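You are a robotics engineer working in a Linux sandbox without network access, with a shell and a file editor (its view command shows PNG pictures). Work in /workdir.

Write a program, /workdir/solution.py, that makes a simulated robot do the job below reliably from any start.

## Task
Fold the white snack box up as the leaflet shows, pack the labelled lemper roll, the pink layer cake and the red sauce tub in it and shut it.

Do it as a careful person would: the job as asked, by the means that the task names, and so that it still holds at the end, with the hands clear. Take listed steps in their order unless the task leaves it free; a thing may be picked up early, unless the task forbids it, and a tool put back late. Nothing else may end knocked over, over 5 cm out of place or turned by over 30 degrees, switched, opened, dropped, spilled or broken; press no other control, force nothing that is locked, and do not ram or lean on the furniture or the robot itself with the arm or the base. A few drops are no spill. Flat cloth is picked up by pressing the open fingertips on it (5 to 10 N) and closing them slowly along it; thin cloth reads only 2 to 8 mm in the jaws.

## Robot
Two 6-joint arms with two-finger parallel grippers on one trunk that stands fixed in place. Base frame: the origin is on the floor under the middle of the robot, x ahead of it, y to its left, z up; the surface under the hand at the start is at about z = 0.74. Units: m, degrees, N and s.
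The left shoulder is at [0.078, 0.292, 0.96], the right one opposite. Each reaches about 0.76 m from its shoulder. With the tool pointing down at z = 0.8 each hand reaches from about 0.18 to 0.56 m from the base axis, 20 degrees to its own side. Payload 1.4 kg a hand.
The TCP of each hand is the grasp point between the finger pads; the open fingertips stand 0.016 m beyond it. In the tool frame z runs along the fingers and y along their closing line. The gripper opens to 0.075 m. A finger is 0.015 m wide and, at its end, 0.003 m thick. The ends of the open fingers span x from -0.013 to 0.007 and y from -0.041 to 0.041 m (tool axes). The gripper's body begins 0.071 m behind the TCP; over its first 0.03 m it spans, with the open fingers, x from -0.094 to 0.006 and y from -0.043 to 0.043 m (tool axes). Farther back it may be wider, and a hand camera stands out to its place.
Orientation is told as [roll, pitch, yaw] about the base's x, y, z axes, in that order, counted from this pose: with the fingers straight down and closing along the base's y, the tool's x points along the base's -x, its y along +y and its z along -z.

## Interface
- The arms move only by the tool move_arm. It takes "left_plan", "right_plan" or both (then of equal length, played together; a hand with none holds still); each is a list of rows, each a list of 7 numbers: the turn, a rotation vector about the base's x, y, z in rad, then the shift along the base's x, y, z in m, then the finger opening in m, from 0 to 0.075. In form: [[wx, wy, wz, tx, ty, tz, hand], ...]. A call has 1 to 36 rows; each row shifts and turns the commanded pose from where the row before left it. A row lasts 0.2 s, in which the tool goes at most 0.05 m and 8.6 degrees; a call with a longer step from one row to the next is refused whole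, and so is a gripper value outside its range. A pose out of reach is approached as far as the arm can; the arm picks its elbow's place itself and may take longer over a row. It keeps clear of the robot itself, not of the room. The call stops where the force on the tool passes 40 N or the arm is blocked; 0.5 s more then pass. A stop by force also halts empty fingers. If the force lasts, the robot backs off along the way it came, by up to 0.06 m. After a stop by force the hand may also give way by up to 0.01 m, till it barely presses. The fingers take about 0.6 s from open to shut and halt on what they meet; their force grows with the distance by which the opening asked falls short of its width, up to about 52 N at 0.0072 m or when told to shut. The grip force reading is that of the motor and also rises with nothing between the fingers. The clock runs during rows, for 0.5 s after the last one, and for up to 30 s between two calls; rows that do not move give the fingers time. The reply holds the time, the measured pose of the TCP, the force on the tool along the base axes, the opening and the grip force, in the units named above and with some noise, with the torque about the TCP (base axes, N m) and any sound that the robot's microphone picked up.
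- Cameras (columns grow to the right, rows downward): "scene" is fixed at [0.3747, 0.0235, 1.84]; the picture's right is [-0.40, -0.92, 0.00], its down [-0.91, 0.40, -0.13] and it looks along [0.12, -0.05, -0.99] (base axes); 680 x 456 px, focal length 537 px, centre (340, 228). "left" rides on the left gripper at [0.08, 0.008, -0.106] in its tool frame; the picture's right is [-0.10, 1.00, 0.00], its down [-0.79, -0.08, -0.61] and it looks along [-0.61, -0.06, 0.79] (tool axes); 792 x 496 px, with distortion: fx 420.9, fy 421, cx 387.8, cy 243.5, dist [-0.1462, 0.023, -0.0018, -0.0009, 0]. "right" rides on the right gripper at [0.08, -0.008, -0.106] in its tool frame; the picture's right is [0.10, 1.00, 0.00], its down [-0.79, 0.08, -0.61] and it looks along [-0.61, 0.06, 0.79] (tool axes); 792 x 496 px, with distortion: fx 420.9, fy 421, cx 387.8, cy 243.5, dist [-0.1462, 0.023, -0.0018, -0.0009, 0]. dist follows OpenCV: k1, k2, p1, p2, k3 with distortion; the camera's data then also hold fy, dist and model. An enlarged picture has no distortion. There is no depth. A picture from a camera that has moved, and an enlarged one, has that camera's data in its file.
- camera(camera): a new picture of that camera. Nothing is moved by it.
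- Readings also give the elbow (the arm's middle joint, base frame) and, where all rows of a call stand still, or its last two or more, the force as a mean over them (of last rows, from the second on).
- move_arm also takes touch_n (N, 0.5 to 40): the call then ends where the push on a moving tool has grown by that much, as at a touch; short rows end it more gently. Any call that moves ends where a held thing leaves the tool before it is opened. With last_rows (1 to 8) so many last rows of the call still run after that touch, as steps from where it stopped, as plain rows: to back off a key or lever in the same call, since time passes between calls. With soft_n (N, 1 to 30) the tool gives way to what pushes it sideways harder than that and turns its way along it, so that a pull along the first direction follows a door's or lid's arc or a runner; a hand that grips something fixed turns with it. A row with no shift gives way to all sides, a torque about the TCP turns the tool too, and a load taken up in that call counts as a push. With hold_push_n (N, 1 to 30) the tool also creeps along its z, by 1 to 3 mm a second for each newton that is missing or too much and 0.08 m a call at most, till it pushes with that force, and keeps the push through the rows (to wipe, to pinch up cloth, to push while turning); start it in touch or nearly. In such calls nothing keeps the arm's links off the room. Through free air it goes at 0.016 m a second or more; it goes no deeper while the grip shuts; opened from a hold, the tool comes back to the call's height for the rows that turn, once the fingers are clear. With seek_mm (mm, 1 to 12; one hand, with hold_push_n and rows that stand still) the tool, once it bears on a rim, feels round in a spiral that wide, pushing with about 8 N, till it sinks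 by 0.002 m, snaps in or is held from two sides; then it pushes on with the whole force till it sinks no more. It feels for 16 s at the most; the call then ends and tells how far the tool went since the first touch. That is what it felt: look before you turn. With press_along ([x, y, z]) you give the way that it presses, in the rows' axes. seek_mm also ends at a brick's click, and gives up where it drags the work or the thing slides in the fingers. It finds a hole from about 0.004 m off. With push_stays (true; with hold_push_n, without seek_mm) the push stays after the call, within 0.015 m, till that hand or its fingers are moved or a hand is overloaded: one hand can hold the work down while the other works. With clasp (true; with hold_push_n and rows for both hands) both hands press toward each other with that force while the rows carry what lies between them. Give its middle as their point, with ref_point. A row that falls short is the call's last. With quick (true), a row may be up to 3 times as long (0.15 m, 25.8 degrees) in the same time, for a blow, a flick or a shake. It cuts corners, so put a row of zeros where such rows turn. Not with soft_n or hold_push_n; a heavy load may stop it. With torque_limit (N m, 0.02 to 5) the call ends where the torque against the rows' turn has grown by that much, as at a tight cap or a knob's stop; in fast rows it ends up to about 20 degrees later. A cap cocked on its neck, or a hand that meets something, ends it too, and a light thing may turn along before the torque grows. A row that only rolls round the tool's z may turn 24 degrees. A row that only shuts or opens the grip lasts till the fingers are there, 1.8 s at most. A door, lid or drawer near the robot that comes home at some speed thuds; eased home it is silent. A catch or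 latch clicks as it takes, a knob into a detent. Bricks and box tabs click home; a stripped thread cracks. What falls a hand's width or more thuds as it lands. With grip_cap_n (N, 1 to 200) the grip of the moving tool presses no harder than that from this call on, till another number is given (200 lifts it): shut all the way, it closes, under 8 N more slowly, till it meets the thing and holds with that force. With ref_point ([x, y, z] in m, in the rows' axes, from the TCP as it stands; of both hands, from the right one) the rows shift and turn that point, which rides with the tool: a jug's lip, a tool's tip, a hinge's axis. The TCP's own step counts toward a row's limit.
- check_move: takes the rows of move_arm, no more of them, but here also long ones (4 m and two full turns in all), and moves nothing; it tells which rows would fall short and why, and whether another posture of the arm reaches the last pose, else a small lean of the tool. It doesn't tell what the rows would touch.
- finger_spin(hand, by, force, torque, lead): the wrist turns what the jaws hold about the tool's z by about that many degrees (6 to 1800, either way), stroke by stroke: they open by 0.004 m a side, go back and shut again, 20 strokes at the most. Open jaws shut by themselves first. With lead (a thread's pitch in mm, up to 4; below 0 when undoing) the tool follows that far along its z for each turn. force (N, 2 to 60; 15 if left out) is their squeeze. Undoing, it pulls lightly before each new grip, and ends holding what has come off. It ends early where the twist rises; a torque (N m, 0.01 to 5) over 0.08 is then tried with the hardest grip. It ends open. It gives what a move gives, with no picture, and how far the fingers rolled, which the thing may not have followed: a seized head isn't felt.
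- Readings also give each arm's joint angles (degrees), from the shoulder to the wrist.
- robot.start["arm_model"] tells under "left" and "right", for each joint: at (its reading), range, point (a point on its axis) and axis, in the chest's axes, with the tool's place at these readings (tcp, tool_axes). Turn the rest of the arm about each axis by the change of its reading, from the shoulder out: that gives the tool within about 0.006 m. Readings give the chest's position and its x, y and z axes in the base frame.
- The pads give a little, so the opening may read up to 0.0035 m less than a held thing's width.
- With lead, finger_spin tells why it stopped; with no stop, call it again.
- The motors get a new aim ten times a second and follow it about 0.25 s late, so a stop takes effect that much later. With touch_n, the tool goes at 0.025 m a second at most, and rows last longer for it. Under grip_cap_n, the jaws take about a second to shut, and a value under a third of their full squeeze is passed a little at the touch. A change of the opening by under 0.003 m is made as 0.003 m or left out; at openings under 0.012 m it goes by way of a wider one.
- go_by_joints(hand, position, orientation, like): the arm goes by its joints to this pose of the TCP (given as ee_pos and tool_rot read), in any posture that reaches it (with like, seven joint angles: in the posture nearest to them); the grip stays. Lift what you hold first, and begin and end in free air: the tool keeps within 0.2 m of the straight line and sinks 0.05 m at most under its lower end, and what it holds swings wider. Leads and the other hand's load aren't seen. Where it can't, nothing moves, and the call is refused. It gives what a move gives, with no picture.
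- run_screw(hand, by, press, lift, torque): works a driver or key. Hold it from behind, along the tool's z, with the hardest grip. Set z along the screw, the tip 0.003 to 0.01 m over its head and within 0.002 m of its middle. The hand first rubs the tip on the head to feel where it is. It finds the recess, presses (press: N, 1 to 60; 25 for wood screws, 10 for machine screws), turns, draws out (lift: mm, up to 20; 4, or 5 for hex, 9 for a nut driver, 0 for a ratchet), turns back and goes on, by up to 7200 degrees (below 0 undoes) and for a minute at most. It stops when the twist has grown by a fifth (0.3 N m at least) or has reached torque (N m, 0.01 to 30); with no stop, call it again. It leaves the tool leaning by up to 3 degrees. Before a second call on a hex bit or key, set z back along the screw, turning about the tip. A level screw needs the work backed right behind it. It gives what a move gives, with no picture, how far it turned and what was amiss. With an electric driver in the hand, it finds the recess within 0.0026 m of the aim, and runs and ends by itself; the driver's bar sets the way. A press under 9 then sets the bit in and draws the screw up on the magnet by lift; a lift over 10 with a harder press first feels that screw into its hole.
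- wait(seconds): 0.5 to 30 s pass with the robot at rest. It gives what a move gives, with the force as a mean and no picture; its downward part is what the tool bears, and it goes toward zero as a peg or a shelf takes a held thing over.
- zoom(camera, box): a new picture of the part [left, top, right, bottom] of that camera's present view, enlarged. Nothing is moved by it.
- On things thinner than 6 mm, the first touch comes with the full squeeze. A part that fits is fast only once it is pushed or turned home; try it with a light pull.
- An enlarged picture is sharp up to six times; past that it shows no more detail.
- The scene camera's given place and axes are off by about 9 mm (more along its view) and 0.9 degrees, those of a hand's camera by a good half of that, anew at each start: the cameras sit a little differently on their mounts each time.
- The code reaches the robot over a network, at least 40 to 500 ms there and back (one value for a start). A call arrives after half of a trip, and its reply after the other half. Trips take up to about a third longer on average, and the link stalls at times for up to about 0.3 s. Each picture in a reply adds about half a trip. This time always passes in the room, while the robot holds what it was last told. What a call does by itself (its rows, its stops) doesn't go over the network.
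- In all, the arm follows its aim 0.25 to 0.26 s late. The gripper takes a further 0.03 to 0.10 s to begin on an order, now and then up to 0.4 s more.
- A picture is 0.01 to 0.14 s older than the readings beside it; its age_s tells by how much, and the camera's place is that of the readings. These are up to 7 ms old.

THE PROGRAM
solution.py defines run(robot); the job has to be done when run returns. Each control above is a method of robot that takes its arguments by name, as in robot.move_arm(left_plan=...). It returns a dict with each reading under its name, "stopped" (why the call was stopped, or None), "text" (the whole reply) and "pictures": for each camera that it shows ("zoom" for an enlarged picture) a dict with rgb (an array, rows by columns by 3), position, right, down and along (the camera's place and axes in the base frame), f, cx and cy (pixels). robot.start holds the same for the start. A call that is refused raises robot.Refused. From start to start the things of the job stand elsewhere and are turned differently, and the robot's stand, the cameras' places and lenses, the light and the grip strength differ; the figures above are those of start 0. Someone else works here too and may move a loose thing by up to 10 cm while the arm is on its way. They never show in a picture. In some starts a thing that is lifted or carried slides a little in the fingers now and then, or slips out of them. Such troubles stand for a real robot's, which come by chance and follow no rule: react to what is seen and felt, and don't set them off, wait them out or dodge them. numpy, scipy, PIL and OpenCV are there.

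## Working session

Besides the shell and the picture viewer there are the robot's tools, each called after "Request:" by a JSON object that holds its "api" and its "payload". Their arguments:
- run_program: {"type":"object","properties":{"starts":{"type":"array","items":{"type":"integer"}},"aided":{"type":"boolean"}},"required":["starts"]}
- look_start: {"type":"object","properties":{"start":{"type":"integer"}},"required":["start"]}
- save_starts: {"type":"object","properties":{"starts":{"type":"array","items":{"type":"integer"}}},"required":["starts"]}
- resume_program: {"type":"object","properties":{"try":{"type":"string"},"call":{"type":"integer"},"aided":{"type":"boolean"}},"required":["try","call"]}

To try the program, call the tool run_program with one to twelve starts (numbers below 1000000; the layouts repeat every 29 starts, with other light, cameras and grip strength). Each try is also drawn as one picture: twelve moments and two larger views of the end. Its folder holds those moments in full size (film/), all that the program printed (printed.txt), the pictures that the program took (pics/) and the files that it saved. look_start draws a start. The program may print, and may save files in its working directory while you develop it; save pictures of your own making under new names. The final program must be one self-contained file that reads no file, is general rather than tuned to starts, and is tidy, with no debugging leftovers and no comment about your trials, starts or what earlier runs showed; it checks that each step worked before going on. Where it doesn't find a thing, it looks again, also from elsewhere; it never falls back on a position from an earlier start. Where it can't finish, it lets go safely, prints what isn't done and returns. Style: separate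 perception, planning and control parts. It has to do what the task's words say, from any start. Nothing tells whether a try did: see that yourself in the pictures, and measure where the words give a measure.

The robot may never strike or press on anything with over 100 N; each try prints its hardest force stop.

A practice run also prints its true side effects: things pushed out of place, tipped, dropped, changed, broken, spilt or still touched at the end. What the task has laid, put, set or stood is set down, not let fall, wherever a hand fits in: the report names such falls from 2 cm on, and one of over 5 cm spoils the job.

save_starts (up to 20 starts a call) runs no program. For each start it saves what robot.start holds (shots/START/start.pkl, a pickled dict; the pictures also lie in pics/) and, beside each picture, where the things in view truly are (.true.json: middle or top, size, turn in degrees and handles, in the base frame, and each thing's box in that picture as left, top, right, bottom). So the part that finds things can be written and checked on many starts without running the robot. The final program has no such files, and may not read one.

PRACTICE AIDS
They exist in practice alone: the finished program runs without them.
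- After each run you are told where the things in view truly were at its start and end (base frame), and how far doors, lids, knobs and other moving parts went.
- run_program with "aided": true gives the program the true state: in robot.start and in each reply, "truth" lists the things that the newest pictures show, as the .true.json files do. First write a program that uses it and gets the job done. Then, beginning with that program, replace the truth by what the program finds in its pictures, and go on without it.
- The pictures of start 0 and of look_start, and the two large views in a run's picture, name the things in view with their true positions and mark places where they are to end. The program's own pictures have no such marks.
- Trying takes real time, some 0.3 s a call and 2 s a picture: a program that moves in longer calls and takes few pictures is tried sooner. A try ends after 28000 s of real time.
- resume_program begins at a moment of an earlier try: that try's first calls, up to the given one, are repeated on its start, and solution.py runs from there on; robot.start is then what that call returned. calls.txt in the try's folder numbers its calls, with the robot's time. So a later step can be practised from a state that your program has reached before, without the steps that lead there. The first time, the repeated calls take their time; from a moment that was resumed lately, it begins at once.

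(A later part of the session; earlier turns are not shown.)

View /workdir/view/a.png

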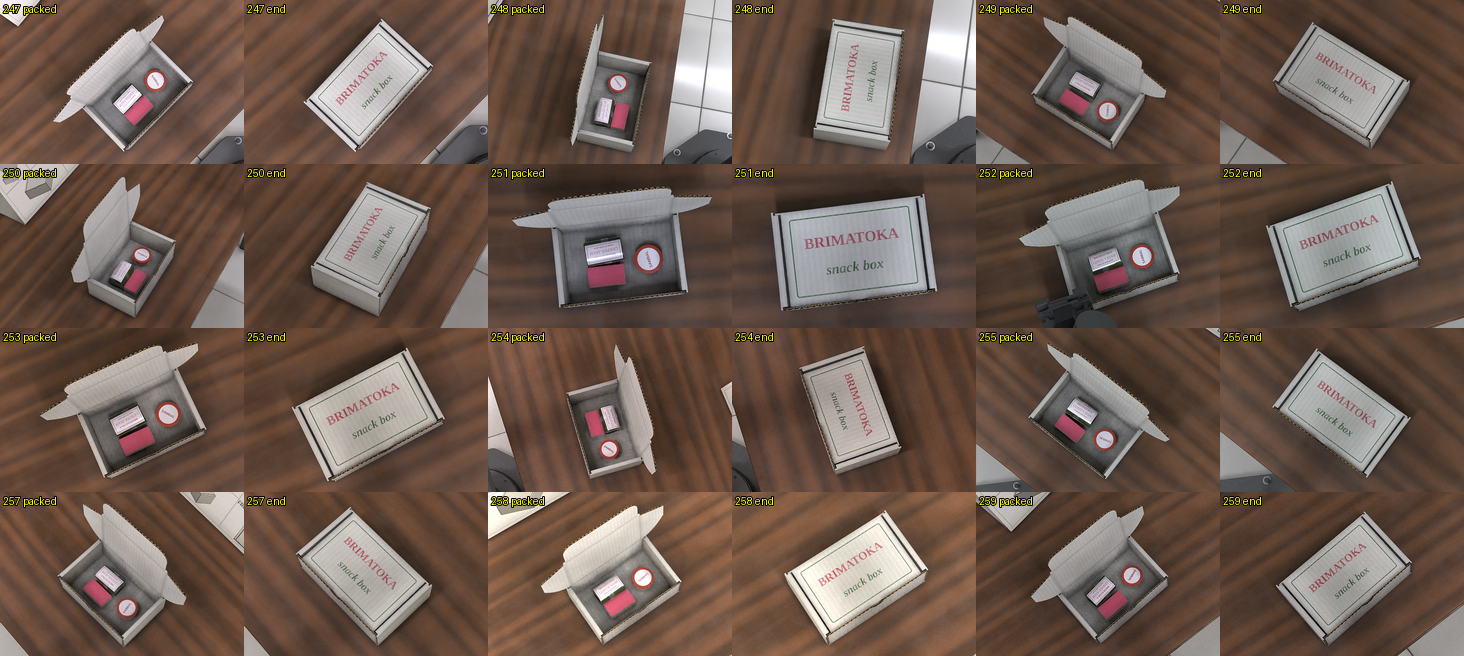

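Request:
{"api": "run_program", "payload": {"starts": [260,261,262,263,264,265,266,267,268,269,270,271]}}

```text
start 260: the program ran to its end; ended at 761 s after 338 calls; force stops 0; side effects: none; picture: runs/148_start260/film.png
truly, at the start (base frame, m): white snack box middle [0.458, -0.008, 0.741], turned 179.0 degrees; labelled lemper roll middle [0.538, 0.311, 0.757], turned -80.0 degrees; white snack box inside top [0.458, -0.012, 0.743], turned 179.0 degrees; pink layer cake middle [0.326, 0.187, 0.751], turned 53.0 degrees; red sauce tub middle [0.518, -0.384, 0.753], turned -85.0 degrees; white snack box right front ear middle [0.338, 0.088, 0.741], turned to -0.0 degrees (shut 90.0, open 0.0); white snack box front wall middle [0.461, 0.086, 0.741], turned to 0.0 degrees (shut 90.0, open 0.0); white snack box right inner wall middle [0.256, -0.003, 0.741], turned to 0.0 degrees (shut 90.0, open 0.0); white snack box right back ear middle [0.334, -0.097, 0.741], turned to 0.0 degrees (shut 90.0, open 0.0); white snack box right wall top middle [0.292, -0.004, 0.741], turned to 0.0 degrees (shut 90.0, open 0.0); white snack box right outer wall middle [0.327, -0.005, 0.741], turned to 0.0 degrees (shut 90.0, open 0.0); white snack box right lid wing middle [0.343, -0.192, 0.741], turned to 0.0 degrees (shut 90.0, open 0.0); white snack box left front ear middle [0.583, 0.082, 0.741], turned to -0.0 degrees (shut 90.0, open 0.0); white snack box back wall middle [0.456, -0.102, 0.741], turned to -0.0 degrees (shut 90.0, open 0.0); white snack box lid middle [0.454, -0.194, 0.741], turned to -0.0 degrees (shut 90.0, open 0.0); white snack box left outer wall middle [0.589, -0.01, 0.741], turned to 0.0 degrees (shut 90.0, open 0.0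)
truly, at the end (base frame, m): white snack box middle [0.425, 0.0, 0.741], turned -88.0 degrees; white snack box left wall top middle [0.422, 0.095, 0.807], turned to 88.1 degrees (shut 90.0, open 0.0); white snack box left front ear middle [0.388, 0.094, 0.773], turned to 89.5 degrees (shut 90.0, open 0.0); white snack box left outer wall middle [0.422, 0.098, 0.774], turned to 89.6 degrees (shut 90.0, open 0.0); white snack box right front ear middle [0.393, -0.096, 0.773], turned to 89.5 degrees (shut 90.0, open 0.0); white snack box right wall top middle [0.428, -0.096, 0.807], turned to 88.3 degrees (shut 90.0, open 0.0); white snack box left inner wall middle [0.422, 0.091, 0.775], turned to 91.3 degrees (shut 90.0, open 0.0); white snack box left lid wing middle [0.423, 0.086, 0.78], turned to 92.4 degrees (shut 90.0, open 0.0); white snack box right outer wall middle [0.428, -0.099, 0.774], turned to 89.6 degrees (shut 90.0, open 0.0); white snack box right inner wall middle [0.427, -0.092, 0.775], turned to 91.1 degrees (shut 90.0, open 0.0); white snack box right lid wing middle [0.428, -0.087, 0.78], turned to 91.9 degrees (shut 90.0, open 0.0); white snack box front wall middle [0.363, -0.002, 0.774], turned to 89.2 degrees (shut 90.0, open 0.0); white snack box tuck flap middle [0.366, -0.002, 0.773], turned to 88.6 degrees (shut 90.0, open 0.0); white snack box lid middle [0.425, 0.0, 0.804], turned to 91.1 degrees (shut 90.0, open 0.0)
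truly, parts that move: white snack box right front ear turns from 90 (shut) to 0 (open) degrees: -0 at the start, -0 to 91.3 on the way, 89.5 at the end; white snack box front wall turns from 90 (shut) to 0 (open) degrees: 0 at the start, -4.1 to 117 on the way, 89.2 at the end; white snack box right inner wall turns from 90 (shut) to 0 (open) degrees: 0 at the start, -0.1 to 117.4 on the way, 91.1 at the end; white snack box right back ear turns from 90 (shut) to 0 (open) degrees: 0 at the start, -0.9 to 117.5 on the way, 89.6 at the end; white snack box right wall top turns from 90 (shut) to 0 (open) degrees: 0 at the start, -0.1 to 90.7 on the way, 88.3 at the end; white snack box right outer wall turns from 90 (shut) to 0 (open) degrees: 0 at the start, 0 to 90.3 on the way, 89.6 at the end; white snack box right lid wing turns from 90 (shut) to 0 (open) degrees: 0 at the start, 0 to 172 on the way, 91.9 at the end; white snack box left front ear turns from 90 (shut) to 0 (open) degrees: -0 at the start, -0 to 91.3 on the way, 89.5 at the end
The box is folded, packed and shut.

start 261: the program ran to its end; ended at 728 s after 338 calls; force stops 1, the hardest at 40 N; side effects: none; picture: runs/148_start261/film.png
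truly, at the start (base frame, m): white snack box middle [0.48, 0.056, 0.741], turned 171.0 degrees; labelled lemper roll middle [0.337, 0.284, 0.757], turned -145.0 degrees; white snack box inside top [0.48, 0.052, 0.743], turned 171.0 degrees; pink layer cake middle [0.568, 0.292, 0.751], turned -109.0 degrees; red sauce tub middle [0.408, -0.314, 0.753], turned 42.0 degrees; white snack box right front ear middle [0.374, 0.167, 0.741], turned to -0.0 degrees (shut 90.0, open 0.0); white snack box right wall top middle [0.316, 0.082, 0.741], turned to 0.0 degrees (shut 90.0, open 0.0); white snack box right outer wall middle [0.351, 0.076, 0.741], turned to -0.0 degrees (shut 90.0, open 0.0); white snack box right inner wall middle [0.281, 0.087, 0.741], turned to 0.0 degrees (shut 90.0, open 0.0); white snack box front wall middle [0.495, 0.149, 0.741], turned to 0.0 degrees (shut 90.0, open 0.0); white snack box right back ear middle [0.345, -0.016, 0.741], turned to 0.0 degrees (shut 90.0, open 0.0); white snack box right lid wing middle [0.342, -0.112, 0.741], turned to 0.0 degrees (shut 90.0, open 0.0); white snack box lid middle [0.452, -0.128, 0.741], turned to -0.0 degrees (shut 90.0, open 0.0); white snack box back wall middle [0.466, -0.037, 0.741], turned to -0.0 degrees (shut 90.0, open 0.0); white snack box tuck flap middle [0.438, -0.216, 0.741], turned to -0.0 degrees (shut 90.0, open 0.0); white snack box left front ear middle [0.616, 0.129, 0.741], turned to -0.0 degrees (shut 90.0, open 0.0)
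truly, at the end (base frame, m): white snack box middle [0.414, -0.002, 0.741], turned -89.0 degrees; white snack box left wall top middle [0.411, 0.094, 0.807], turned to 87.0 degrees (shut 90.0, open 0.0); white snack box left front ear middle [0.377, 0.093, 0.773], turned to 89.5 degrees (shut 90.0, open 0.0); white snack box right wall top middle [0.416, -0.097, 0.807], turned to 87.7 degrees (shut 90.0, open 0.0); white snack box right front ear middle [0.381, -0.097, 0.773], turned to 89.5 degrees (shut 90.0, open 0.0); white snack box left outer wall middle [0.411, 0.097, 0.774], turned to 89.6 degrees (shut 90.0, open 0.0); white snack box left inner wall middle [0.412, 0.09, 0.775], turned to 92.3 degrees (shut 90.0, open 0.0); white snack box left lid wing middle [0.412, 0.084, 0.78], turned to 92.6 degrees (shut 90.0, open 0.0); white snack box right outer wall middle [0.416, -0.1, 0.774], turned to 89.6 degrees (shut 90.0, open 0.0); white snack box right inner wall middle [0.416, -0.093, 0.775], turned to 91.7 degrees (shut 90.0, open 0.0); white snack box right lid wing middle [0.416, -0.088, 0.78], turned to 92.2 degrees (shut 90.0, open 0.0); white snack box front wall middle [0.352, -0.003, 0.774], turned to 89.2 degrees (shut 90.0, open 0.0); white snack box tuck flap middle [0.355, -0.003, 0.773], turned to 88.6 degrees (shut 90.0, open 0.0); white snack box lid middle [0.414, -0.002, 0.804], turned to 91.1 degrees (shut 90.0, open 0.0)
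truly, parts that move: white snack box right front ear turns from 90 (shut) to 0 (open) degrees: -0 at the start, -0 to 91.5 on the way, 89.5 at the end; white snack box right wall top turns from 90 (shut) to 0 (open) degrees: 0 at the start, 0 to 90.3 on the way, 87.7 at the end; white snack box right outer wall turns from 90 (shut) to 0 (open) degrees: -0 at the start, -0 to 90.4 on the way, 89.6 at the end; white snack box right inner wall turns from 90 (shut) to 0 (open) degrees: 0 at the start, -0.1 to 119.1 on the way, 91.7 at the end; white snack box front wall turns from 90 (shut) to 0 (open) degrees: 0 at the start, -3.1 to 116.9 on the way, 89.2 at the end; white snack box right back ear turns from 90 (shut) to 0 (open) degrees: 0 at the start, -0.9 to 115.3 on the way, 89.5 at the end; white snack box right lid wing turns from 90 (shut) to 0 (open) degrees: 0 at the start, 0 to 172 on the way, 92.2 at the end; white snack box lid turns from 90 (shut) to 0 (open) degrees: -0 at the start, -4.3 to 91.1 on the way, 91.1 at the end
The box is folded, packed and shut.

start 262: the program ran to its end; ended at 665 s after 355 calls; force stops 0; side effects: none; picture: runs/148_start262/film.png
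truly, at the start (base frame, m): white snack box middle [0.511, -0.169, 0.741], turned -15.0 degrees; labelled lemper roll middle [0.362, 0.315, 0.757], turned 37.0 degrees; white snack box inside top [0.512, -0.165, 0.743], turned -15.0 degrees; pink layer cake middle [0.5, 0.241, 0.751], turned 10.0 degrees; red sauce tub middle [0.418, -0.35, 0.753], turned 137.0 degrees; white snack box left lid wing middle [0.452, 0.04, 0.741], turned to 0.0 degrees (shut 90.0, open 0.0); white snack box left back ear middle [0.417, -0.048, 0.741], turned to 0.0 degrees (shut 90.0, open 0.0); white snack box left inner wall middle [0.316, -0.117, 0.741], turned to 0.0 degrees (shut 90.0, open 0.0); white snack box left wall top middle [0.35, -0.126, 0.741], turned to 0.0 degrees (shut 90.0, open 0.0); white snack box left front ear middle [0.369, -0.227, 0.741], turned to -0.0 degrees (shut 90.0, open 0.0); white snack box left outer wall middle [0.384, -0.135, 0.741], turned to 0.0 degrees (shut 90.0, open 0.0); white snack box lid middle [0.559, 0.011, 0.741], turned to -0.0 degrees (shut 90.0, open 0.0); white snack box tuck flap middle [0.582, 0.097, 0.741], turned to -0.0 degrees (shut 90.0, open 0.0); white snack box back wall middle [0.535, -0.078, 0.741], turned to -0.0 degrees (shut 90.0, open 0.0); white snack box front wall middle [0.487, -0.26, 0.741], turned to 0.0 degrees (shut 90.0, open 0.0); white snack box right lid wing middle [0.667, -0.017, 0.741], turned to 0.0 degrees (shut 90.0, open 0.0)
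truly, at the end (base frame, m): white snack box middle [0.412, -0.006, 0.741], turned -89.0 degrees; white snack box left wall top middle [0.41, 0.089, 0.807], turned to 88.2 degrees (shut 90.0, open 0.0); white snack box left front ear middle [0.376, 0.089, 0.773], turned to 89.5 degrees (shut 90.0, open 0.0); white snack box left outer wall middle [0.41, 0.093, 0.774], turned to 89.6 degrees (shut 90.0, open 0.0); white snack box right wall top middle [0.413, -0.101, 0.807], turned to 89.0 degrees (shut 90.0, open 0.0); white snack box right front ear middle [0.379, -0.102, 0.773], turned to 89.5 degrees (shut 90.0, open 0.0); white snack box left inner wall middle [0.41, 0.086, 0.775], turned to 91.2 degrees (shut 90.0, open 0.0); white snack box left lid wing middle [0.411, 0.08, 0.78], turned to 91.8 degrees (shut 90.0, open 0.0); white snack box right outer wall middle [0.413, -0.104, 0.774], turned to 89.6 degrees (shut 90.0, open 0.0); white snack box right inner wall middle [0.413, -0.097, 0.775], turned to 90.4 degrees (shut 90.0, open 0.0); white snack box right lid wing middle [0.414, -0.092, 0.78], turned to 91.9 degrees (shut 90.0, open 0.0); white snack box front wall middle [0.35, -0.007, 0.774], turned to 89.2 degrees (shut 90.0, open 0.0); white snack box tuck flap middle [0.353, -0.007, 0.773], turned to 88.6 degrees (shut 90.0, open 0.0); white snack box lid middle [0.412, -0.006, 0.804], turned to 91.1 degrees (shut 90.0, open 0.0)
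truly, parts that move: white snack box left lid wing turns from 90 (shut) to 0 (open) degrees: 0 at the start, 0 to 172 on the way, 91.8 at the end; white snack box left back ear turns from 90 (shut) to 0 (open) degrees: 0 at the start, 0 to 114.6 on the way, 89.6 at the end; white snack box left inner wall turns from 90 (shut) to 0 (open) degrees: 0 at the start, 0 to 120.7 on the way, 91.2 at the end; white snack box left wall top turns from 90 (shut) to 0 (open) degrees: 0 at the start, 0 to 90.7 on the way, 88.2 at the end; white snack box left front ear turns from 90 (shut) to 0 (open) degrees: -0 at the start, -0 to 91.4 on the way, 89.5 at the end; white snack box left outer wall turns from 90 (shut) to 0 (open) degrees: 0 at the start, 0 to 90.4 on the way, 89.6 at the end; white snack box lid turns from 90 (shut) to 0 (open) degrees: -0 at the start, -4.4 to 91.1 on the way, 91.1 at the end; white snack box tuck flap turns from 90 (shut) to 0 (open) degrees: -0 at the start, -0 to 134.1 on the way, 88.6 at the end
Trying again: the lemper roll is not where it was.
The box is folded, packed and shut.

start 263: the program ran to its end; ended at 830 s after 387 calls; force stops 0; side effects: none; picture: runs/148_start263/film.png
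truly, at the start (base frame, m): white snack box middle [0.414, -0.182, 0.741], turned -107.0 degrees; labelled lemper roll middle [0.627, 0.177, 0.757], turned -125.0 degrees; white snack box inside top [0.417, -0.183, 0.743], turned -107.0 degrees; pink layer cake middle [0.351, 0.27, 0.751], turned 28.0 degrees; red sauce tub middle [0.54, -0.434, 0.753], turned -152.0 degrees; white snack box front wall middle [0.324, -0.155, 0.741], turned to 0.0 degrees (shut 90.0, open 0.0); white snack box right front ear middle [0.29, -0.273, 0.741], turned to -0.0 degrees (shut 90.0, open 0.0); white snack box right outer wall middle [0.376, -0.308, 0.741], turned to 0.0 degrees (shut 90.0, open 0.0); white snack box right wall top middle [0.366, -0.342, 0.741], turned to 0.0 degrees (shut 90.0, open 0.0); white snack box right inner wall middle [0.356, -0.376, 0.741], turned to 0.0 degrees (shut 90.0, open 0.0); white snack box back wall middle [0.504, -0.209, 0.741], turned to -0.0 degrees (shut 90.0, open 0.0); white snack box right back ear middle [0.467, -0.326, 0.741], turned to 0.0 degrees (shut 90.0, open 0.0); white snack box left front ear middle [0.36, -0.038, 0.741], turned to -0.0 degrees (shut 90.0, open 0.0); white snack box left outer wall middle [0.451, -0.057, 0.741], turned to 0.0 degrees (shut 90.0, open 0.0); white snack box left wall top middle [0.461, -0.022, 0.741], turned to 0.0 degrees (shut 90.0, open 0.0); white snack box left back ear middle [0.537, -0.091, 0.741], turned to 0.0 degrees (shut 90.0, open 0.0)
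truly, at the end (base frame, m): white snack box middle [0.437, 0.003, 0.741], turned -88.0 degrees; white snack box left wall top middle [0.433, 0.098, 0.807], turned to 89.2 degrees (shut 90.0, open 0.0); white snack box left front ear middle [0.399, 0.096, 0.773], turned to 89.5 degrees (shut 90.0, open 0.0); white snack box left outer wall middle [0.433, 0.101, 0.774], turned to 89.6 degrees (shut 90.0, open 0.0); white snack box left inner wall middle [0.433, 0.094, 0.775], turned to 90.1 degrees (shut 90.0, open 0.0); white snack box left lid wing middle [0.434, 0.089, 0.78], turned to 91.6 degrees (shut 90.0, open 0.0); white snack box right wall top middle [0.441, -0.093, 0.807], turned to 88.0 degrees (shut 90.0, open 0.0); white snack box right lid wing middle [0.441, -0.083, 0.78], turned to 93.1 degrees (shut 90.0, open 0.0); white snack box right outer wall middle [0.441, -0.096, 0.774], turned to 89.6 degrees (shut 90.0, open 0.0); white snack box right inner wall middle [0.44, -0.089, 0.775], turned to 91.3 degrees (shut 90.0, open 0.0); white snack box lid middle [0.437, 0.003, 0.804], turned to 91.0 degrees (shut 90.0, open 0.0); white snack box front wall middle [0.375, 0.0, 0.774], turned to 89.2 degrees (shut 90.0, open 0.0); white snack box tuck flap middle [0.378, 0.0, 0.773], turned to 88.6 degrees (shut 90.0, open 0.0)
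truly, parts that move: white snack box front wall turns from 90 (shut) to 0 (open) degrees: 0 at the start, -2.9 to 116.9 on the way, 89.2 at the end; white snack box right front ear turns from 90 (shut) to 0 (open) degrees: -0 at the start, -0 to 91.6 on the way, 89.5 at the end; white snack box right outer wall turns from 90 (shut) to 0 (open) degrees: 0 at the start, 0 to 90.3 on the way, 89.6 at the end; white snack box right wall top turns from 90 (shut) to 0 (open) degrees: 0 at the start, 0 to 90.5 on the way, 88 at the end; white snack box right inner wall turns from 90 (shut) to 0 (open) degrees: 0 at the start, 0 to 117.1 on the way, 91.3 at the end; white snack box back wall turns from 90 (shut) to 0 (open) degrees: -0 at the start, -0 to 138.7 on the way, 91.2 at the end; white snack box right back ear turns from 90 (shut) to 0 (open) degrees: 0 at the start, 0 to 117.9 on the way, 89.6 at the end; white snack box left front ear turns from 90 (shut) to 0 (open) degrees: -0 at the start, -0 to 91.3 on the way, 89.5 at the end
Trying again: the lemper roll is not where it was.
The box is folded, packed and shut.

start 264: the program ran to its end; ended at 801 s after 355 calls; force stops 0; side effects: none; picture: runs/148_start264/film.png
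truly, at the start (base frame, m): white snack box middle [0.321, -0.121, 0.741], turned -111.0 degrees; labelled lemper roll middle [0.46, 0.319, 0.757], turned -119.0 degrees; white snack box inside top [0.325, -0.122, 0.743], turned -111.0 degrees; pink layer cake middle [0.229, 0.192, 0.751], turned -141.0 degrees; red sauce tub middle [0.331, -0.39, 0.753], turned 122.0 degrees; white snack box left front ear middle [0.28, 0.027, 0.741], turned to -0.0 degrees (shut 90.0, open 0.0); white snack box right outer wall middle [0.273, -0.243, 0.741], turned to 0.0 degrees (shut 90.0, open 0.0); white snack box right wall top middle [0.26, -0.276, 0.741], turned to 0.0 degrees (shut 90.0, open 0.0); white snack box right front ear middle [0.19, -0.201, 0.741], turned to -0.0 degrees (shut 90.0, open 0.0); white snack box left wall top middle [0.382, 0.034, 0.741], turned to 0.0 degrees (shut 90.0, open 0.0); white snack box right back ear middle [0.363, -0.269, 0.741], turned to 0.0 degrees (shut 90.0, open 0.0); white snack box left outer wall middle [0.369, 0.001, 0.741], turned to 0.0 degrees (shut 90.0, open 0.0); white snack box left inner wall middle [0.395, 0.067, 0.741], turned to 0.0 degrees (shut 90.0, open 0.0); white snack box front wall middle [0.234, -0.087, 0.741], turned to 0.0 degrees (shut 90.0, open 0.0); white snack box right inner wall middle [0.247, -0.309, 0.741], turned to 0.0 degrees (shut 90.0, open 0.0); white snack box back wall middle [0.409, -0.155, 0.741], turned to -0.0 degrees (shut 90.0, open 0.0)
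truly, at the end (base frame, m): white snack box middle [0.435, 0.01, 0.741], turned -88.0 degrees; white snack box left wall top middle [0.431, 0.105, 0.807], turned to 87.0 degrees (shut 90.0, open 0.0); white snack box left front ear middle [0.397, 0.103, 0.773], turned to 89.5 degrees (shut 90.0, open 0.0); white snack box right wall top middle [0.439, -0.086, 0.807], turned to 87.1 degrees (shut 90.0, open 0.0); white snack box right front ear middle [0.405, -0.087, 0.773], turned to 89.5 degrees (shut 90.0, open 0.0); white snack box left outer wall middle [0.431, 0.108, 0.774], turned to 89.6 degrees (shut 90.0, open 0.0); white snack box right outer wall middle [0.44, -0.089, 0.774], turned to 89.6 degrees (shut 90.0, open 0.0); white snack box left inner wall middle [0.432, 0.101, 0.775], turned to 92.4 degrees (shut 90.0, open 0.0); white snack box left lid wing middle [0.432, 0.095, 0.78], turned to 93.5 degrees (shut 90.0, open 0.0); white snack box right inner wall middle [0.439, -0.082, 0.775], turned to 92.3 degrees (shut 90.0, open 0.0); white snack box right lid wing middle [0.439, -0.076, 0.78], turned to 92.8 degrees (shut 90.0, open 0.0); white snack box front wall middle [0.374, 0.007, 0.774], turned to 89.2 degrees (shut 90.0, open 0.0); white snack box tuck flap middle [0.377, 0.007, 0.773], turned to 88.6 degrees (shut 90.0, open 0.0); white snack box lid middle [0.436, 0.01, 0.804], turned to 91.1 degrees (shut 90.0, open 0.0)
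truly, parts that move: white snack box left front ear turns from 90 (shut) to 0 (open) degrees: -0 at the start, -0.1 to 91.3 on the way, 89.5 at the end; white snack box right outer wall turns from 90 (shut) to 0 (open) degrees: 0 at the start, 0 to 90.3 on the way, 89.6 at the end; white snack box right wall top turns from 90 (shut) to 0 (open) degrees: 0 at the start, -0.1 to 89.5 on the way, 87.1 at the end; white snack box right front ear turns from 90 (shut) to 0 (open) degrees: -0 at the start, -0 to 90.8 on the way, 89.5 at the end; white snack box left wall top turns from 90 (shut) to 0 (open) degrees: 0 at the start, -0.1 to 90.2 on the way, 87 at the end; white snack box right back ear turns from 90 (shut) to 0 (open) degrees: 0 at the start, 0 to 119 on the way, 89.5 at the end; white snack box left outer wall turns from 90 (shut) to 0 (open) degrees: 0 at the start, -2 to 90.4 on the way, 89.6 at the end; white snack box left inner wall turns from 90 (shut) to 0 (open) degrees: 0 at the start, 0 to 109.8 on the way, 92.4 at the end
The box is folded, packed and shut.

start 265: the program ran to its end; ended at 784 s after 357 calls; force stops 1, the hardest at 40 N; side effects: none; picture: runs/148_start265/film.png
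truly, at the start (base frame, m): white snack box middle [0.437, -0.146, 0.741], turned -152.0 degrees; labelled lemper roll middle [0.506, 0.13, 0.757], turned 96.0 degrees; white snack box inside top [0.439, -0.149, 0.743], turned -152.0 degrees; pink layer cake middle [0.65, 0.2, 0.751], turned -111.0 degrees; red sauce tub middle [0.35, -0.476, 0.753], turned -108.0 degrees; white snack box right back ear middle [0.372, -0.285, 0.741], turned to 0.0 degrees (shut 90.0, open 0.0); white snack box right outer wall middle [0.321, -0.207, 0.741], turned to 0.0 degrees (shut 90.0, open 0.0); white snack box right wall top middle [0.29, -0.223, 0.741], turned to 0.0 degrees (shut 90.0, open 0.0); white snack box right lid wing middle [0.426, -0.363, 0.741], turned to 0.0 degrees (shut 90.0, open 0.0); white snack box right inner wall middle [0.259, -0.24, 0.741], turned to 0.0 degrees (shut 90.0, open 0.0); white snack box back wall middle [0.481, -0.229, 0.741], turned to -0.0 degrees (shut 90.0, open 0.0); white snack box lid middle [0.524, -0.311, 0.741], turned to -0.0 degrees (shut 90.0, open 0.0); white snack box right front ear middle [0.286, -0.121, 0.741], turned to -0.0 degrees (shut 90.0, open 0.0); white snack box front wall middle [0.394, -0.063, 0.741], turned to 0.0 degrees (shut 90.0, open 0.0); white snack box tuck flap middle [0.566, -0.389, 0.741], turned to -0.0 degrees (shut 90.0, open 0.0); white snack box left back ear middle [0.589, -0.171, 0.741], turned to 0.0 degrees (shut 90.0, open 0.0)
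truly, at the end (base frame, m): white snack box middle [0.421, 0.012, 0.741], turned -86.0 degrees; white snack box left wall top middle [0.414, 0.107, 0.807], turned to 87.6 degrees (shut 90.0, open 0.0); white snack box left front ear middle [0.38, 0.104, 0.773], turned to 89.5 degrees (shut 90.0, open 0.0); white snack box right front ear middle [0.395, -0.085, 0.773], turned to 89.5 degrees (shut 90.0, open 0.0); white snack box left outer wall middle [0.414, 0.111, 0.774], turned to 89.6 degrees (shut 90.0, open 0.0); white snack box right wall top middle [0.429, -0.083, 0.807], turned to 87.6 degrees (shut 90.0, open 0.0); white snack box left inner wall middle [0.414, 0.103, 0.775], turned to 91.8 degrees (shut 90.0, open 0.0); white snack box left lid wing middle [0.415, 0.098, 0.78], turned to 92.3 degrees (shut 90.0, open 0.0); white snack box right outer wall middle [0.429, -0.086, 0.774], turned to 89.6 degrees (shut 90.0, open 0.0); white snack box right inner wall middle [0.429, -0.079, 0.775], turned to 91.8 degrees (shut 90.0, open 0.0); white snack box right lid wing middle [0.429, -0.074, 0.78], turned to 91.9 degrees (shut 90.0, open 0.0); white snack box front wall middle [0.36, 0.007, 0.774], turned to 89.2 degrees (shut 90.0, open 0.0); white snack box tuck flap middle [0.363, 0.008, 0.773], turned to 88.6 degrees (shut 90.0, open 0.0); white snack box lid middle [0.422, 0.012, 0.804], turned to 91.0 degrees (shut 90.0, open 0.0)
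truly, parts that move: white snack box right back ear turns from 90 (shut) to 0 (open) degrees: 0 at the start, 0 to 115.8 on the way, 89.5 at the end; white snack box right outer wall turns from 90 (shut) to 0 (open) degrees: 0 at the start, 0 to 90.4 on the way, 89.6 at the end; white snack box right wall top turns from 90 (shut) to 0 (open) degrees: 0 at the start, 0 to 89.9 on the way, 87.6 at the end; white snack box right lid wing turns from 90 (shut) to 0 (open) degrees: 0 at the start, 0 to 172 on the way, 91.9 at the end; white snack box right inner wall turns from 90 (shut) to 0 (open) degrees: 0 at the start, 0 to 117 on the way, 91.8 at the end; white snack box back wall turns from 90 (shut) to 0 (open) degrees: -0 at the start, -0 to 138.9 on the way, 91.2 at the end; white snack box lid turns from 90 (shut) to 0 (open) degrees: -0 at the start, -4.2 to 91.1 on the way, 91 at the end; white snack box right front ear turns from 90 (shut) to 0 (open) degrees: -0 at the start, -0 to 91.3 on the way, 89.5 at the end
The box is folded, packed and shut.

start 266: the program ran to its end; ended at 790 s after 372 calls; force stops 0; side effects: none; picture: runs/148_start266/film.png
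truly, at the start (base frame, m): white snack box middle [0.445, -0.192, 0.741], turned -10.0 degrees; labelled lemper roll middle [0.243, 0.081, 0.757], turned -167.0 degrees; white snack box inside top [0.446, -0.188, 0.743], turned -10.0 degrees; pink layer cake middle [0.246, 0.201, 0.751], turned -155.0 degrees; red sauce tub middle [0.401, -0.572, 0.753], turned 132.0 degrees; white snack box left back ear middle [0.341, -0.079, 0.741], turned to 0.0 degrees (shut 90.0, open 0.0); white snack box left lid wing middle [0.369, 0.012, 0.741], turned to 0.0 degrees (shut 90.0, open 0.0); white snack box left front ear middle [0.308, -0.262, 0.741], turned to -0.0 degrees (shut 90.0, open 0.0); white snack box front wall middle [0.429, -0.284, 0.741], turned to 0.0 degrees (shut 90.0, open 0.0); white snack box left inner wall middle [0.246, -0.156, 0.741], turned to 0.0 degrees (shut 90.0, open 0.0); white snack box left wall top middle [0.281, -0.163, 0.741], turned to 0.0 degrees (shut 90.0, open 0.0); white snack box left outer wall middle [0.316, -0.169, 0.741], turned to 0.0 degrees (shut 90.0, open 0.0); white snack box lid middle [0.478, -0.008, 0.741], turned to -0.0 degrees (shut 90.0, open 0.0); white snack box back wall middle [0.462, -0.099, 0.741], turned to -0.0 degrees (shut 90.0, open 0.0); white snack box right front ear middle [0.549, -0.305, 0.741], turned to -0.0 degrees (shut 90.0, open 0.0); white snack box tuck flap middle [0.494, 0.079, 0.741], turned to -0.0 degrees (shut 90.0, open 0.0)
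truly, at the end (base frame, m): white snack box middle [0.429, 0.007, 0.741], turned -87.0 degrees; white snack box left wall top middle [0.424, 0.102, 0.807], turned to 88.0 degrees (shut 90.0, open 0.0); white snack box left front ear middle [0.39, 0.1, 0.773], turned to 89.5 degrees (shut 90.0, open 0.0); white snack box left outer wall middle [0.424, 0.106, 0.774], turned to 89.6 degrees (shut 90.0, open 0.0); white snack box right front ear middle [0.399, -0.09, 0.773], turned to 89.5 degrees (shut 90.0, open 0.0); white snack box right wall top middle [0.434, -0.088, 0.807], turned to 87.6 degrees (shut 90.0, open 0.0); white snack box left inner wall middle [0.424, 0.098, 0.775], turned to 91.4 degrees (shut 90.0, open 0.0); white snack box left lid wing middle [0.425, 0.093, 0.78], turned to 92.7 degrees (shut 90.0, open 0.0); white snack box right outer wall middle [0.434, -0.091, 0.774], turned to 89.6 degrees (shut 90.0, open 0.0); white snack box right inner wall middle [0.433, -0.084, 0.775], turned to 91.8 degrees (shut 90.0, open 0.0); white snack box right lid wing middle [0.434, -0.079, 0.78], turned to 91.5 degrees (shut 90.0, open 0.0); white snack box front wall middle [0.367, 0.004, 0.774], turned to 89.2 degrees (shut 90.0, open 0.0); white snack box tuck flap middle [0.37, 0.004, 0.773], turned to 88.6 degrees (shut 90.0, open 0.0); white snack box lid middle [0.429, 0.007, 0.804], turned to 91.1 degrees (shut 90.0, open 0.0)
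truly, parts that move: white snack box left back ear turns from 90 (shut) to 0 (open) degrees: 0 at the start, -0.9 to 116 on the way, 89.6 at the end; white snack box left lid wing turns from 90 (shut) to 0 (open) degrees: 0 at the start, 0 to 172 on the way, 92.7 at the end; white snack box left front ear turns from 90 (shut) to 0 (open) degrees: -0 at the start, -0 to 91.4 on the way, 89.5 at the end; white snack box front wall turns from 90 (shut) to 0 (open) degrees: 0 at the start, -4 to 117.2 on the way, 89.2 at the end; white snack box left inner wall turns from 90 (shut) to 0 (open) degrees: 0 at the start, 0 to 120.8 on the way, 91.4 at the end; white snack box left wall top turns from 90 (shut) to 0 (open) degrees: 0 at the start, 0 to 90.5 on the way, 88 at the end; white snack box left outer wall turns from 90 (shut) to 0 (open) degrees: 0 at the start, 0 to 90.4 on the way, 89.6 at the end; white snack box lid turns from 90 (shut) to 0 (open) degrees: -0 at the start, -4.4 to 91.1 on the way, 91.1 at the end
Trying again: the lemper roll is not in the fingers.
The box is folded, packed and shut.

start 267: the program ran to its end; ended at 735 s after 392 calls; force stops 0; side effects: none; picture: runs/148_start267/film.png
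truly, at the start (base frame, m): white snack box middle [0.442, -0.213, 0.741], turned 22.0 degrees; labelled lemper roll middle [0.406, 0.289, 0.757], turned -80.0 degrees; white snack box inside top [0.44, -0.209, 0.743], turned 22.0 degrees; pink layer cake middle [0.533, 0.129, 0.751], turned -86.0 degrees; red sauce tub middle [0.543, -0.484, 0.753], turned 79.0 degrees; white snack box left outer wall middle [0.32, -0.262, 0.741], turned to -0.0 degrees (shut 90.0, open 0.0); white snack box left wall top middle [0.287, -0.276, 0.741], turned to -0.0 degrees (shut 90.0, open 0.0); white snack box left back ear middle [0.293, -0.173, 0.741], turned to 0.0 degrees (shut 90.0, open 0.0); white snack box left inner wall middle [0.255, -0.289, 0.741], turned to -0.0 degrees (shut 90.0, open 0.0); white snack box left front ear middle [0.363, -0.345, 0.741], turned to -0.0 degrees (shut 90.0, open 0.0); white snack box back wall middle [0.406, -0.125, 0.741], turned to -0.0 degrees (shut 90.0, open 0.0); white snack box left lid wing middle [0.268, -0.081, 0.741], turned to 0.0 degrees (shut 90.0, open 0.0); white snack box front wall middle [0.477, -0.3, 0.741], turned to 0.0 degrees (shut 90.0, open 0.0); white snack box lid middle [0.372, -0.04, 0.741], turned to -0.0 degrees (shut 90.0, open 0.0); white snack box right outer wall middle [0.563, -0.163, 0.741], turned to 0.0 degrees (shut 90.0, open 0.0); white snack box right back ear middle [0.52, -0.081, 0.741], turned to 0.0 degrees (shut 90.0, open 0.0)
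truly, at the end (base frame, m): white snack box middle [0.446, -0.008, 0.741], turned -91.0 degrees; white snack box left wall top middle [0.447, 0.088, 0.807], turned to 87.7 degrees (shut 90.0, open 0.0); white snack box left outer wall middle [0.447, 0.091, 0.774], turned to 89.6 degrees (shut 90.0, open 0.0); white snack box left inner wall middle [0.447, 0.084, 0.775], turned to 91.7 degrees (shut 90.0, open 0.0); white snack box left lid wing middle [0.447, 0.079, 0.78], turned to 91.4 degrees (shut 90.0, open 0.0); white snack box right wall top middle [0.445, -0.103, 0.807], turned to 90.3 degrees (shut 90.0, open 0.0); white snack box right outer wall middle [0.445, -0.106, 0.774], turned to 89.6 degrees (shut 90.0, open 0.0); white snack box right inner wall middle [0.445, -0.099, 0.774], turned to 89.1 degrees (shut 90.0, open 0.0); white snack box right lid wing middle [0.445, -0.094, 0.78], turned to 91.8 degrees (shut 90.0, open 0.0); white snack box front wall middle [0.384, -0.007, 0.774], turned to 89.2 degrees (shut 90.0, open 0.0); white snack box tuck flap middle [0.387, -0.007, 0.773], turned to 88.6 degrees (shut 90.0, open 0.0); white snack box lid middle [0.446, -0.008, 0.804], turned to 91.0 degrees (shut 90.0, open 0.0)
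truly, parts that move: white snack box left outer wall turns from 90 (shut) to 0 (open) degrees: -0 at the start, -0 to 90.3 on the way, 89.6 at the end; white snack box left wall top turns from 90 (shut) to 0 (open) degrees: -0 at the start, -0 to 90.1 on the way, 87.7 at the end; white snack box left back ear turns from 90 (shut) to 0 (open) degrees: 0 at the start, 0 to 117.9 on the way, 89.6 at the end; white snack box left inner wall turns from 90 (shut) to 0 (open) degrees: -0 at the start, -0 to 116.3 on the way, 91.7 at the end; white snack box left front ear turns from 90 (shut) to 0 (open) degrees: -0 at the start, -0 to 91.3 on the way, 89.5 at the end; white snack box back wall turns from 90 (shut) to 0 (open) degrees: -0 at the start, -0 to 138.9 on the way, 91.2 at the end; white snack box left lid wing turns from 90 (shut) to 0 (open) degrees: 0 at the start, 0 to 172 on the way, 91.4 at the end; white snack box front wall turns from 90 (shut) to 0 (open) degrees: 0 at the start, -3.7 to 117.7 on the way, 89.2 at the end
The box is folded, packed and shut.

start 268: the program ran to its end; ended at 719 s after 380 calls; force stops 1, the hardest at 40 N; side effects: none; picture: runs/148_start268/film.png
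truly, at the start (base frame, m): white snack box middle [0.406, -0.023, 0.741], turned -108.0 degrees; labelled lemper roll middle [0.441, 0.279, 0.757], turned 91.0 degrees; white snack box inside top [0.41, -0.024, 0.743], turned -108.0 degrees; pink layer cake middle [0.597, 0.166, 0.751], turned 163.0 degrees; red sauce tub middle [0.382, -0.372, 0.753], turned 173.0 degrees; white snack box right front ear middle [0.281, -0.112, 0.741], turned to -0.0 degrees (shut 90.0, open 0.0); white snack box right outer wall middle [0.367, -0.148, 0.741], turned to 0.0 degrees (shut 90.0, open 0.0); white snack box right wall top middle [0.356, -0.182, 0.741], turned to 0.0 degrees (shut 90.0, open 0.0); white snack box right inner wall middle [0.345, -0.216, 0.741], turned to 0.0 degrees (shut 90.0, open 0.0); white snack box front wall middle [0.317, 0.005, 0.741], turned to 0.0 degrees (shut 90.0, open 0.0); white snack box right back ear middle [0.458, -0.168, 0.741], turned to 0.0 degrees (shut 90.0, open 0.0); white snack box back wall middle [0.496, -0.051, 0.741], turned to -0.0 degrees (shut 90.0, open 0.0); white snack box right lid wing middle [0.551, -0.186, 0.741], turned to 0.0 degrees (shut 90.0, open 0.0); white snack box left front ear middle [0.355, 0.122, 0.741], turned to -0.0 degrees (shut 90.0, open 0.0); white snack box left outer wall middle [0.446, 0.102, 0.741], turned to 0.0 degrees (shut 90.0, open 0.0); white snack box lid middle [0.584, -0.079, 0.741], turned to -0.0 degrees (shut 90.0, open 0.0)
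truly, at the end (base frame, m): white snack box middle [0.444, 0.002, 0.741], turned -87.0 degrees; white snack box left wall top middle [0.44, 0.097, 0.807], turned to 88.7 degrees (shut 90.0, open 0.0); white snack box left front ear middle [0.405, 0.096, 0.773], turned to 89.5 degrees (shut 90.0, open 0.0); white snack box right front ear middle [0.414, -0.094, 0.773], turned to 89.5 degrees (shut 90.0, open 0.0); white snack box right wall top middle [0.448, -0.093, 0.807], turned to 87.9 degrees (shut 90.0, open 0.0); white snack box left outer wall middle [0.44, 0.101, 0.774], turned to 89.6 degrees (shut 90.0, open 0.0); white snack box right outer wall middle [0.448, -0.096, 0.774], turned to 89.6 degrees (shut 90.0, open 0.0); white snack box left inner wall middle [0.44, 0.093, 0.775], turned to 90.7 degrees (shut 90.0, open 0.0); white snack box left lid wing middle [0.441, 0.089, 0.78], turned to 91.1 degrees (shut 90.0, open 0.0); white snack box right inner wall middle [0.448, -0.089, 0.775], turned to 91.5 degrees (shut 90.0, open 0.0); white snack box right lid wing middle [0.448, -0.084, 0.78], turned to 90.9 degrees (shut 90.0, open 0.0); white snack box front wall middle [0.382, -0.001, 0.774], turned to 89.2 degrees (shut 90.0, open 0.0); white snack box tuck flap middle [0.385, 0.0, 0.773], turned to 88.6 degrees (shut 90.0, open 0.0)
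truly, parts that move: white snack box right front ear turns from 90 (shut) to 0 (open) degrees: -0 at the start, -0 to 92.6 on the way, 89.5 at the end; white snack box right outer wall turns from 90 (shut) to 0 (open) degrees: 0 at the start, 0 to 90.4 on the way, 89.6 at the end; white snack box right wall top turns from 90 (shut) to 0 (open) degrees: 0 at the start, 0 to 90.5 on the way, 87.9 at the end; white snack box right inner wall turns from 90 (shut) to 0 (open) degrees: 0 at the start, 0 to 119.4 on the way, 91.5 at the end; white snack box front wall turns from 90 (shut) to 0 (open) degrees: 0 at the start, -3.8 to 116.8 on the way, 89.2 at the end; white snack box right back ear turns from 90 (shut) to 0 (open) degrees: 0 at the start, -0.8 to 115.7 on the way, 89.5 at the end; white snack box back wall turns from 90 (shut) to 0 (open) degrees: -0 at the start, -0 to 138.9 on the way, 91.2 at the end; white snack box right lid wing turns from 90 (shut) to 0 (open) degrees: 0 at the start, 0 to 172 on the way, 90.9 at the end
The box is folded, packed and shut.

start 269: the program ran to its end; ended at 713 s after 370 calls; force stops 0; side effects: none; picture: runs/148_start269/film.png
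truly, at the start (base frame, m): white snack box middle [0.346, -0.155, 0.741], turned -89.0 degrees; labelled lemper roll middle [0.389, 0.161, 0.757], turned 149.0 degrees; white snack box inside top [0.35, -0.155, 0.743], turned -89.0 degrees; pink layer cake middle [0.448, 0.078, 0.751], turned -124.0 degrees; red sauce tub middle [0.282, -0.449, 0.753], turned -166.0 degrees; white snack box right outer wall middle [0.349, -0.286, 0.741], turned to 0.0 degrees (shut 90.0, open 0.0); white snack box right front ear middle [0.256, -0.279, 0.741], turned to -0.0 degrees (shut 90.0, open 0.0); white snack box left inner wall middle [0.342, 0.047, 0.741], turned to 0.0 degrees (shut 90.0, open 0.0); white snack box left front ear middle [0.251, -0.035, 0.741], turned to -0.0 degrees (shut 90.0, open 0.0); white snack box left wall top middle [0.343, 0.012, 0.741], turned to 0.0 degrees (shut 90.0, open 0.0); white snack box right wall top middle [0.35, -0.322, 0.741], turned to 0.0 degrees (shut 90.0, open 0.0); white snack box left outer wall middle [0.344, -0.024, 0.741], turned to 0.0 degrees (shut 90.0, open 0.0); white snack box front wall middle [0.253, -0.157, 0.741], turned to 0.0 degrees (shut 90.0, open 0.0); white snack box right inner wall middle [0.35, -0.357, 0.741], turned to 0.0 degrees (shut 90.0, open 0.0); white snack box right back ear middle [0.441, -0.276, 0.741], turned to 0.0 degrees (shut 90.0, open 0.0); white snack box back wall middle [0.44, -0.153, 0.741], turned to -0.0 degrees (shut 90.0, open 0.0)
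truly, at the end (base frame, m): white snack box middle [0.437, 0.006, 0.741], turned -88.0 degrees; white snack box left wall top middle [0.434, 0.101, 0.807], turned to 88.1 degrees (shut 90.0, open 0.0); white snack box right front ear middle [0.407, -0.091, 0.773], turned to 89.5 degrees (shut 90.0, open 0.0); white snack box right wall top middle [0.441, -0.089, 0.807], turned to 89.5 degrees (shut 90.0, open 0.0); white snack box left outer wall middle [0.434, 0.104, 0.774], turned to 89.6 degrees (shut 90.0, open 0.0); white snack box left inner wall middle [0.434, 0.097, 0.775], turned to 91.3 degrees (shut 90.0, open 0.0); white snack box left lid wing middle [0.434, 0.093, 0.78], turned to 89.9 degrees (shut 90.0, open 0.0); white snack box right outer wall middle [0.441, -0.093, 0.774], turned to 89.6 degrees (shut 90.0, open 0.0); white snack box right inner wall middle [0.441, -0.086, 0.775], turned to 89.9 degrees (shut 90.0, open 0.0); white snack box right lid wing middle [0.441, -0.081, 0.78], turned to 91.3 degrees (shut 90.0, open 0.0); white snack box front wall middle [0.375, 0.003, 0.774], turned to 89.2 degrees (shut 90.0, open 0.0); white snack box tuck flap middle [0.379, 0.003, 0.773], turned to 88.6 degrees (shut 90.0, open 0.0)
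truly, parts that move: white snack box right outer wall turns from 90 (shut) to 0 (open) degrees: 0 at the start, -1.8 to 90 on the way, 89.6 at the end; white snack box right front ear turns from 90 (shut) to 0 (open) degrees: -0 at the start, -0 to 93 on the way, 89.5 at the end; white snack box left inner wall turns from 90 (shut) to 0 (open) degrees: 0 at the start, 0 to 121.1 on the way, 91.3 at the end; white snack box left front ear turns from 90 (shut) to 0 (open) degrees: -0 at the start, -0 to 92.9 on the way, 89.5 at the end; white snack box left wall top turns from 90 (shut) to 0 (open) degrees: 0 at the start, 0 to 90.4 on the way, 88.1 at the end; white snack box right wall top turns from 90 (shut) to 0 (open) degrees: 0 at the start, 0 to 91.9 on the way, 89.5 at the end; white snack box left outer wall turns from 90 (shut) to 0 (open) degrees: 0 at the start, 0 to 90.4 on the way, 89.6 at the end; white snack box front wall turns from 90 (shut) to 0 (open) degrees: 0 at the start, -4.8 to 117.3 on the way, 89.2 at the end
The box is folded, packed and shut.

start 270: the program ran to its end; ended at 864 s after 379 calls; force stops 1, the hardest at 40 N; side effects: none; picture: runs/148_start270/film.png
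truly, at the start (base frame, m): white snack box middle [0.399, -0.205, 0.741], turned -91.0 degrees; labelled lemper roll middle [0.585, 0.109, 0.757], turned 100.0 degrees; white snack box inside top [0.403, -0.205, 0.743], turned -91.0 degrees; pink layer cake middle [0.334, 0.12, 0.751], turned -63.0 degrees; red sauce tub middle [0.531, -0.428, 0.753], turned -48.0 degrees; white snack box front wall middle [0.305, -0.204, 0.741], turned to 0.0 degrees (shut 90.0, open 0.0); white snack box right outer wall middle [0.397, -0.336, 0.741], turned to 0.0 degrees (shut 90.0, open 0.0); white snack box right front ear middle [0.304, -0.326, 0.741], turned to -0.0 degrees (shut 90.0, open 0.0); white snack box left front ear middle [0.308, -0.081, 0.741], turned to -0.0 degrees (shut 90.0, open 0.0); white snack box right wall top middle [0.396, -0.372, 0.741], turned to 0.0 degrees (shut 90.0, open 0.0); white snack box left inner wall middle [0.402, -0.003, 0.741], turned to 0.0 degrees (shut 90.0, open 0.0); white snack box back wall middle [0.493, -0.207, 0.741], turned to -0.0 degrees (shut 90.0, open 0.0); white snack box right back ear middle [0.49, -0.329, 0.741], turned to 0.0 degrees (shut 90.0, open 0.0); white snack box left wall top middle [0.402, -0.038, 0.741], turned to 0.0 degrees (shut 90.0, open 0.0); white snack box right inner wall middle [0.396, -0.407, 0.741], turned to 0.0 degrees (shut 90.0, open 0.0); white snack box left outer wall middle [0.401, -0.074, 0.741], turned to 0.0 degrees (shut 90.0, open 0.0)
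truly, at the end (base frame, m): white snack box middle [0.427, -0.003, 0.741], turned -90.0 degrees; white snack box left wall top middle [0.427, 0.092, 0.807], turned to 89.4 degrees (shut 90.0, open 0.0); white snack box left front ear middle [0.392, 0.092, 0.773], turned to 89.5 degrees (shut 90.0, open 0.0); white snack box left outer wall middle [0.427, 0.095, 0.774], turned to 89.6 degrees (shut 90.0, open 0.0); white snack box right wall top middle [0.427, -0.099, 0.807], turned to 88.0 degrees (shut 90.0, open 0.0); white snack box left inner wall middle [0.427, 0.088, 0.775], turned to 90.0 degrees (shut 90.0, open 0.0); white snack box left lid wing middle [0.427, 0.083, 0.78], turned to 92.3 degrees (shut 90.0, open 0.0); white snack box right outer wall middle [0.427, -0.102, 0.774], turned to 89.6 degrees (shut 90.0, open 0.0); white snack box right inner wall middle [0.427, -0.095, 0.775], turned to 91.4 degrees (shut 90.0, open 0.0); white snack box right lid wing middle [0.427, -0.09, 0.78], turned to 92.1 degrees (shut 90.0, open 0.0); white snack box front wall middle [0.365, -0.003, 0.774], turned to 89.2 degrees (shut 90.0, open 0.0); white snack box tuck flap middle [0.368, -0.003, 0.773], turned to 88.6 degrees (shut 90.0, open 0.0)
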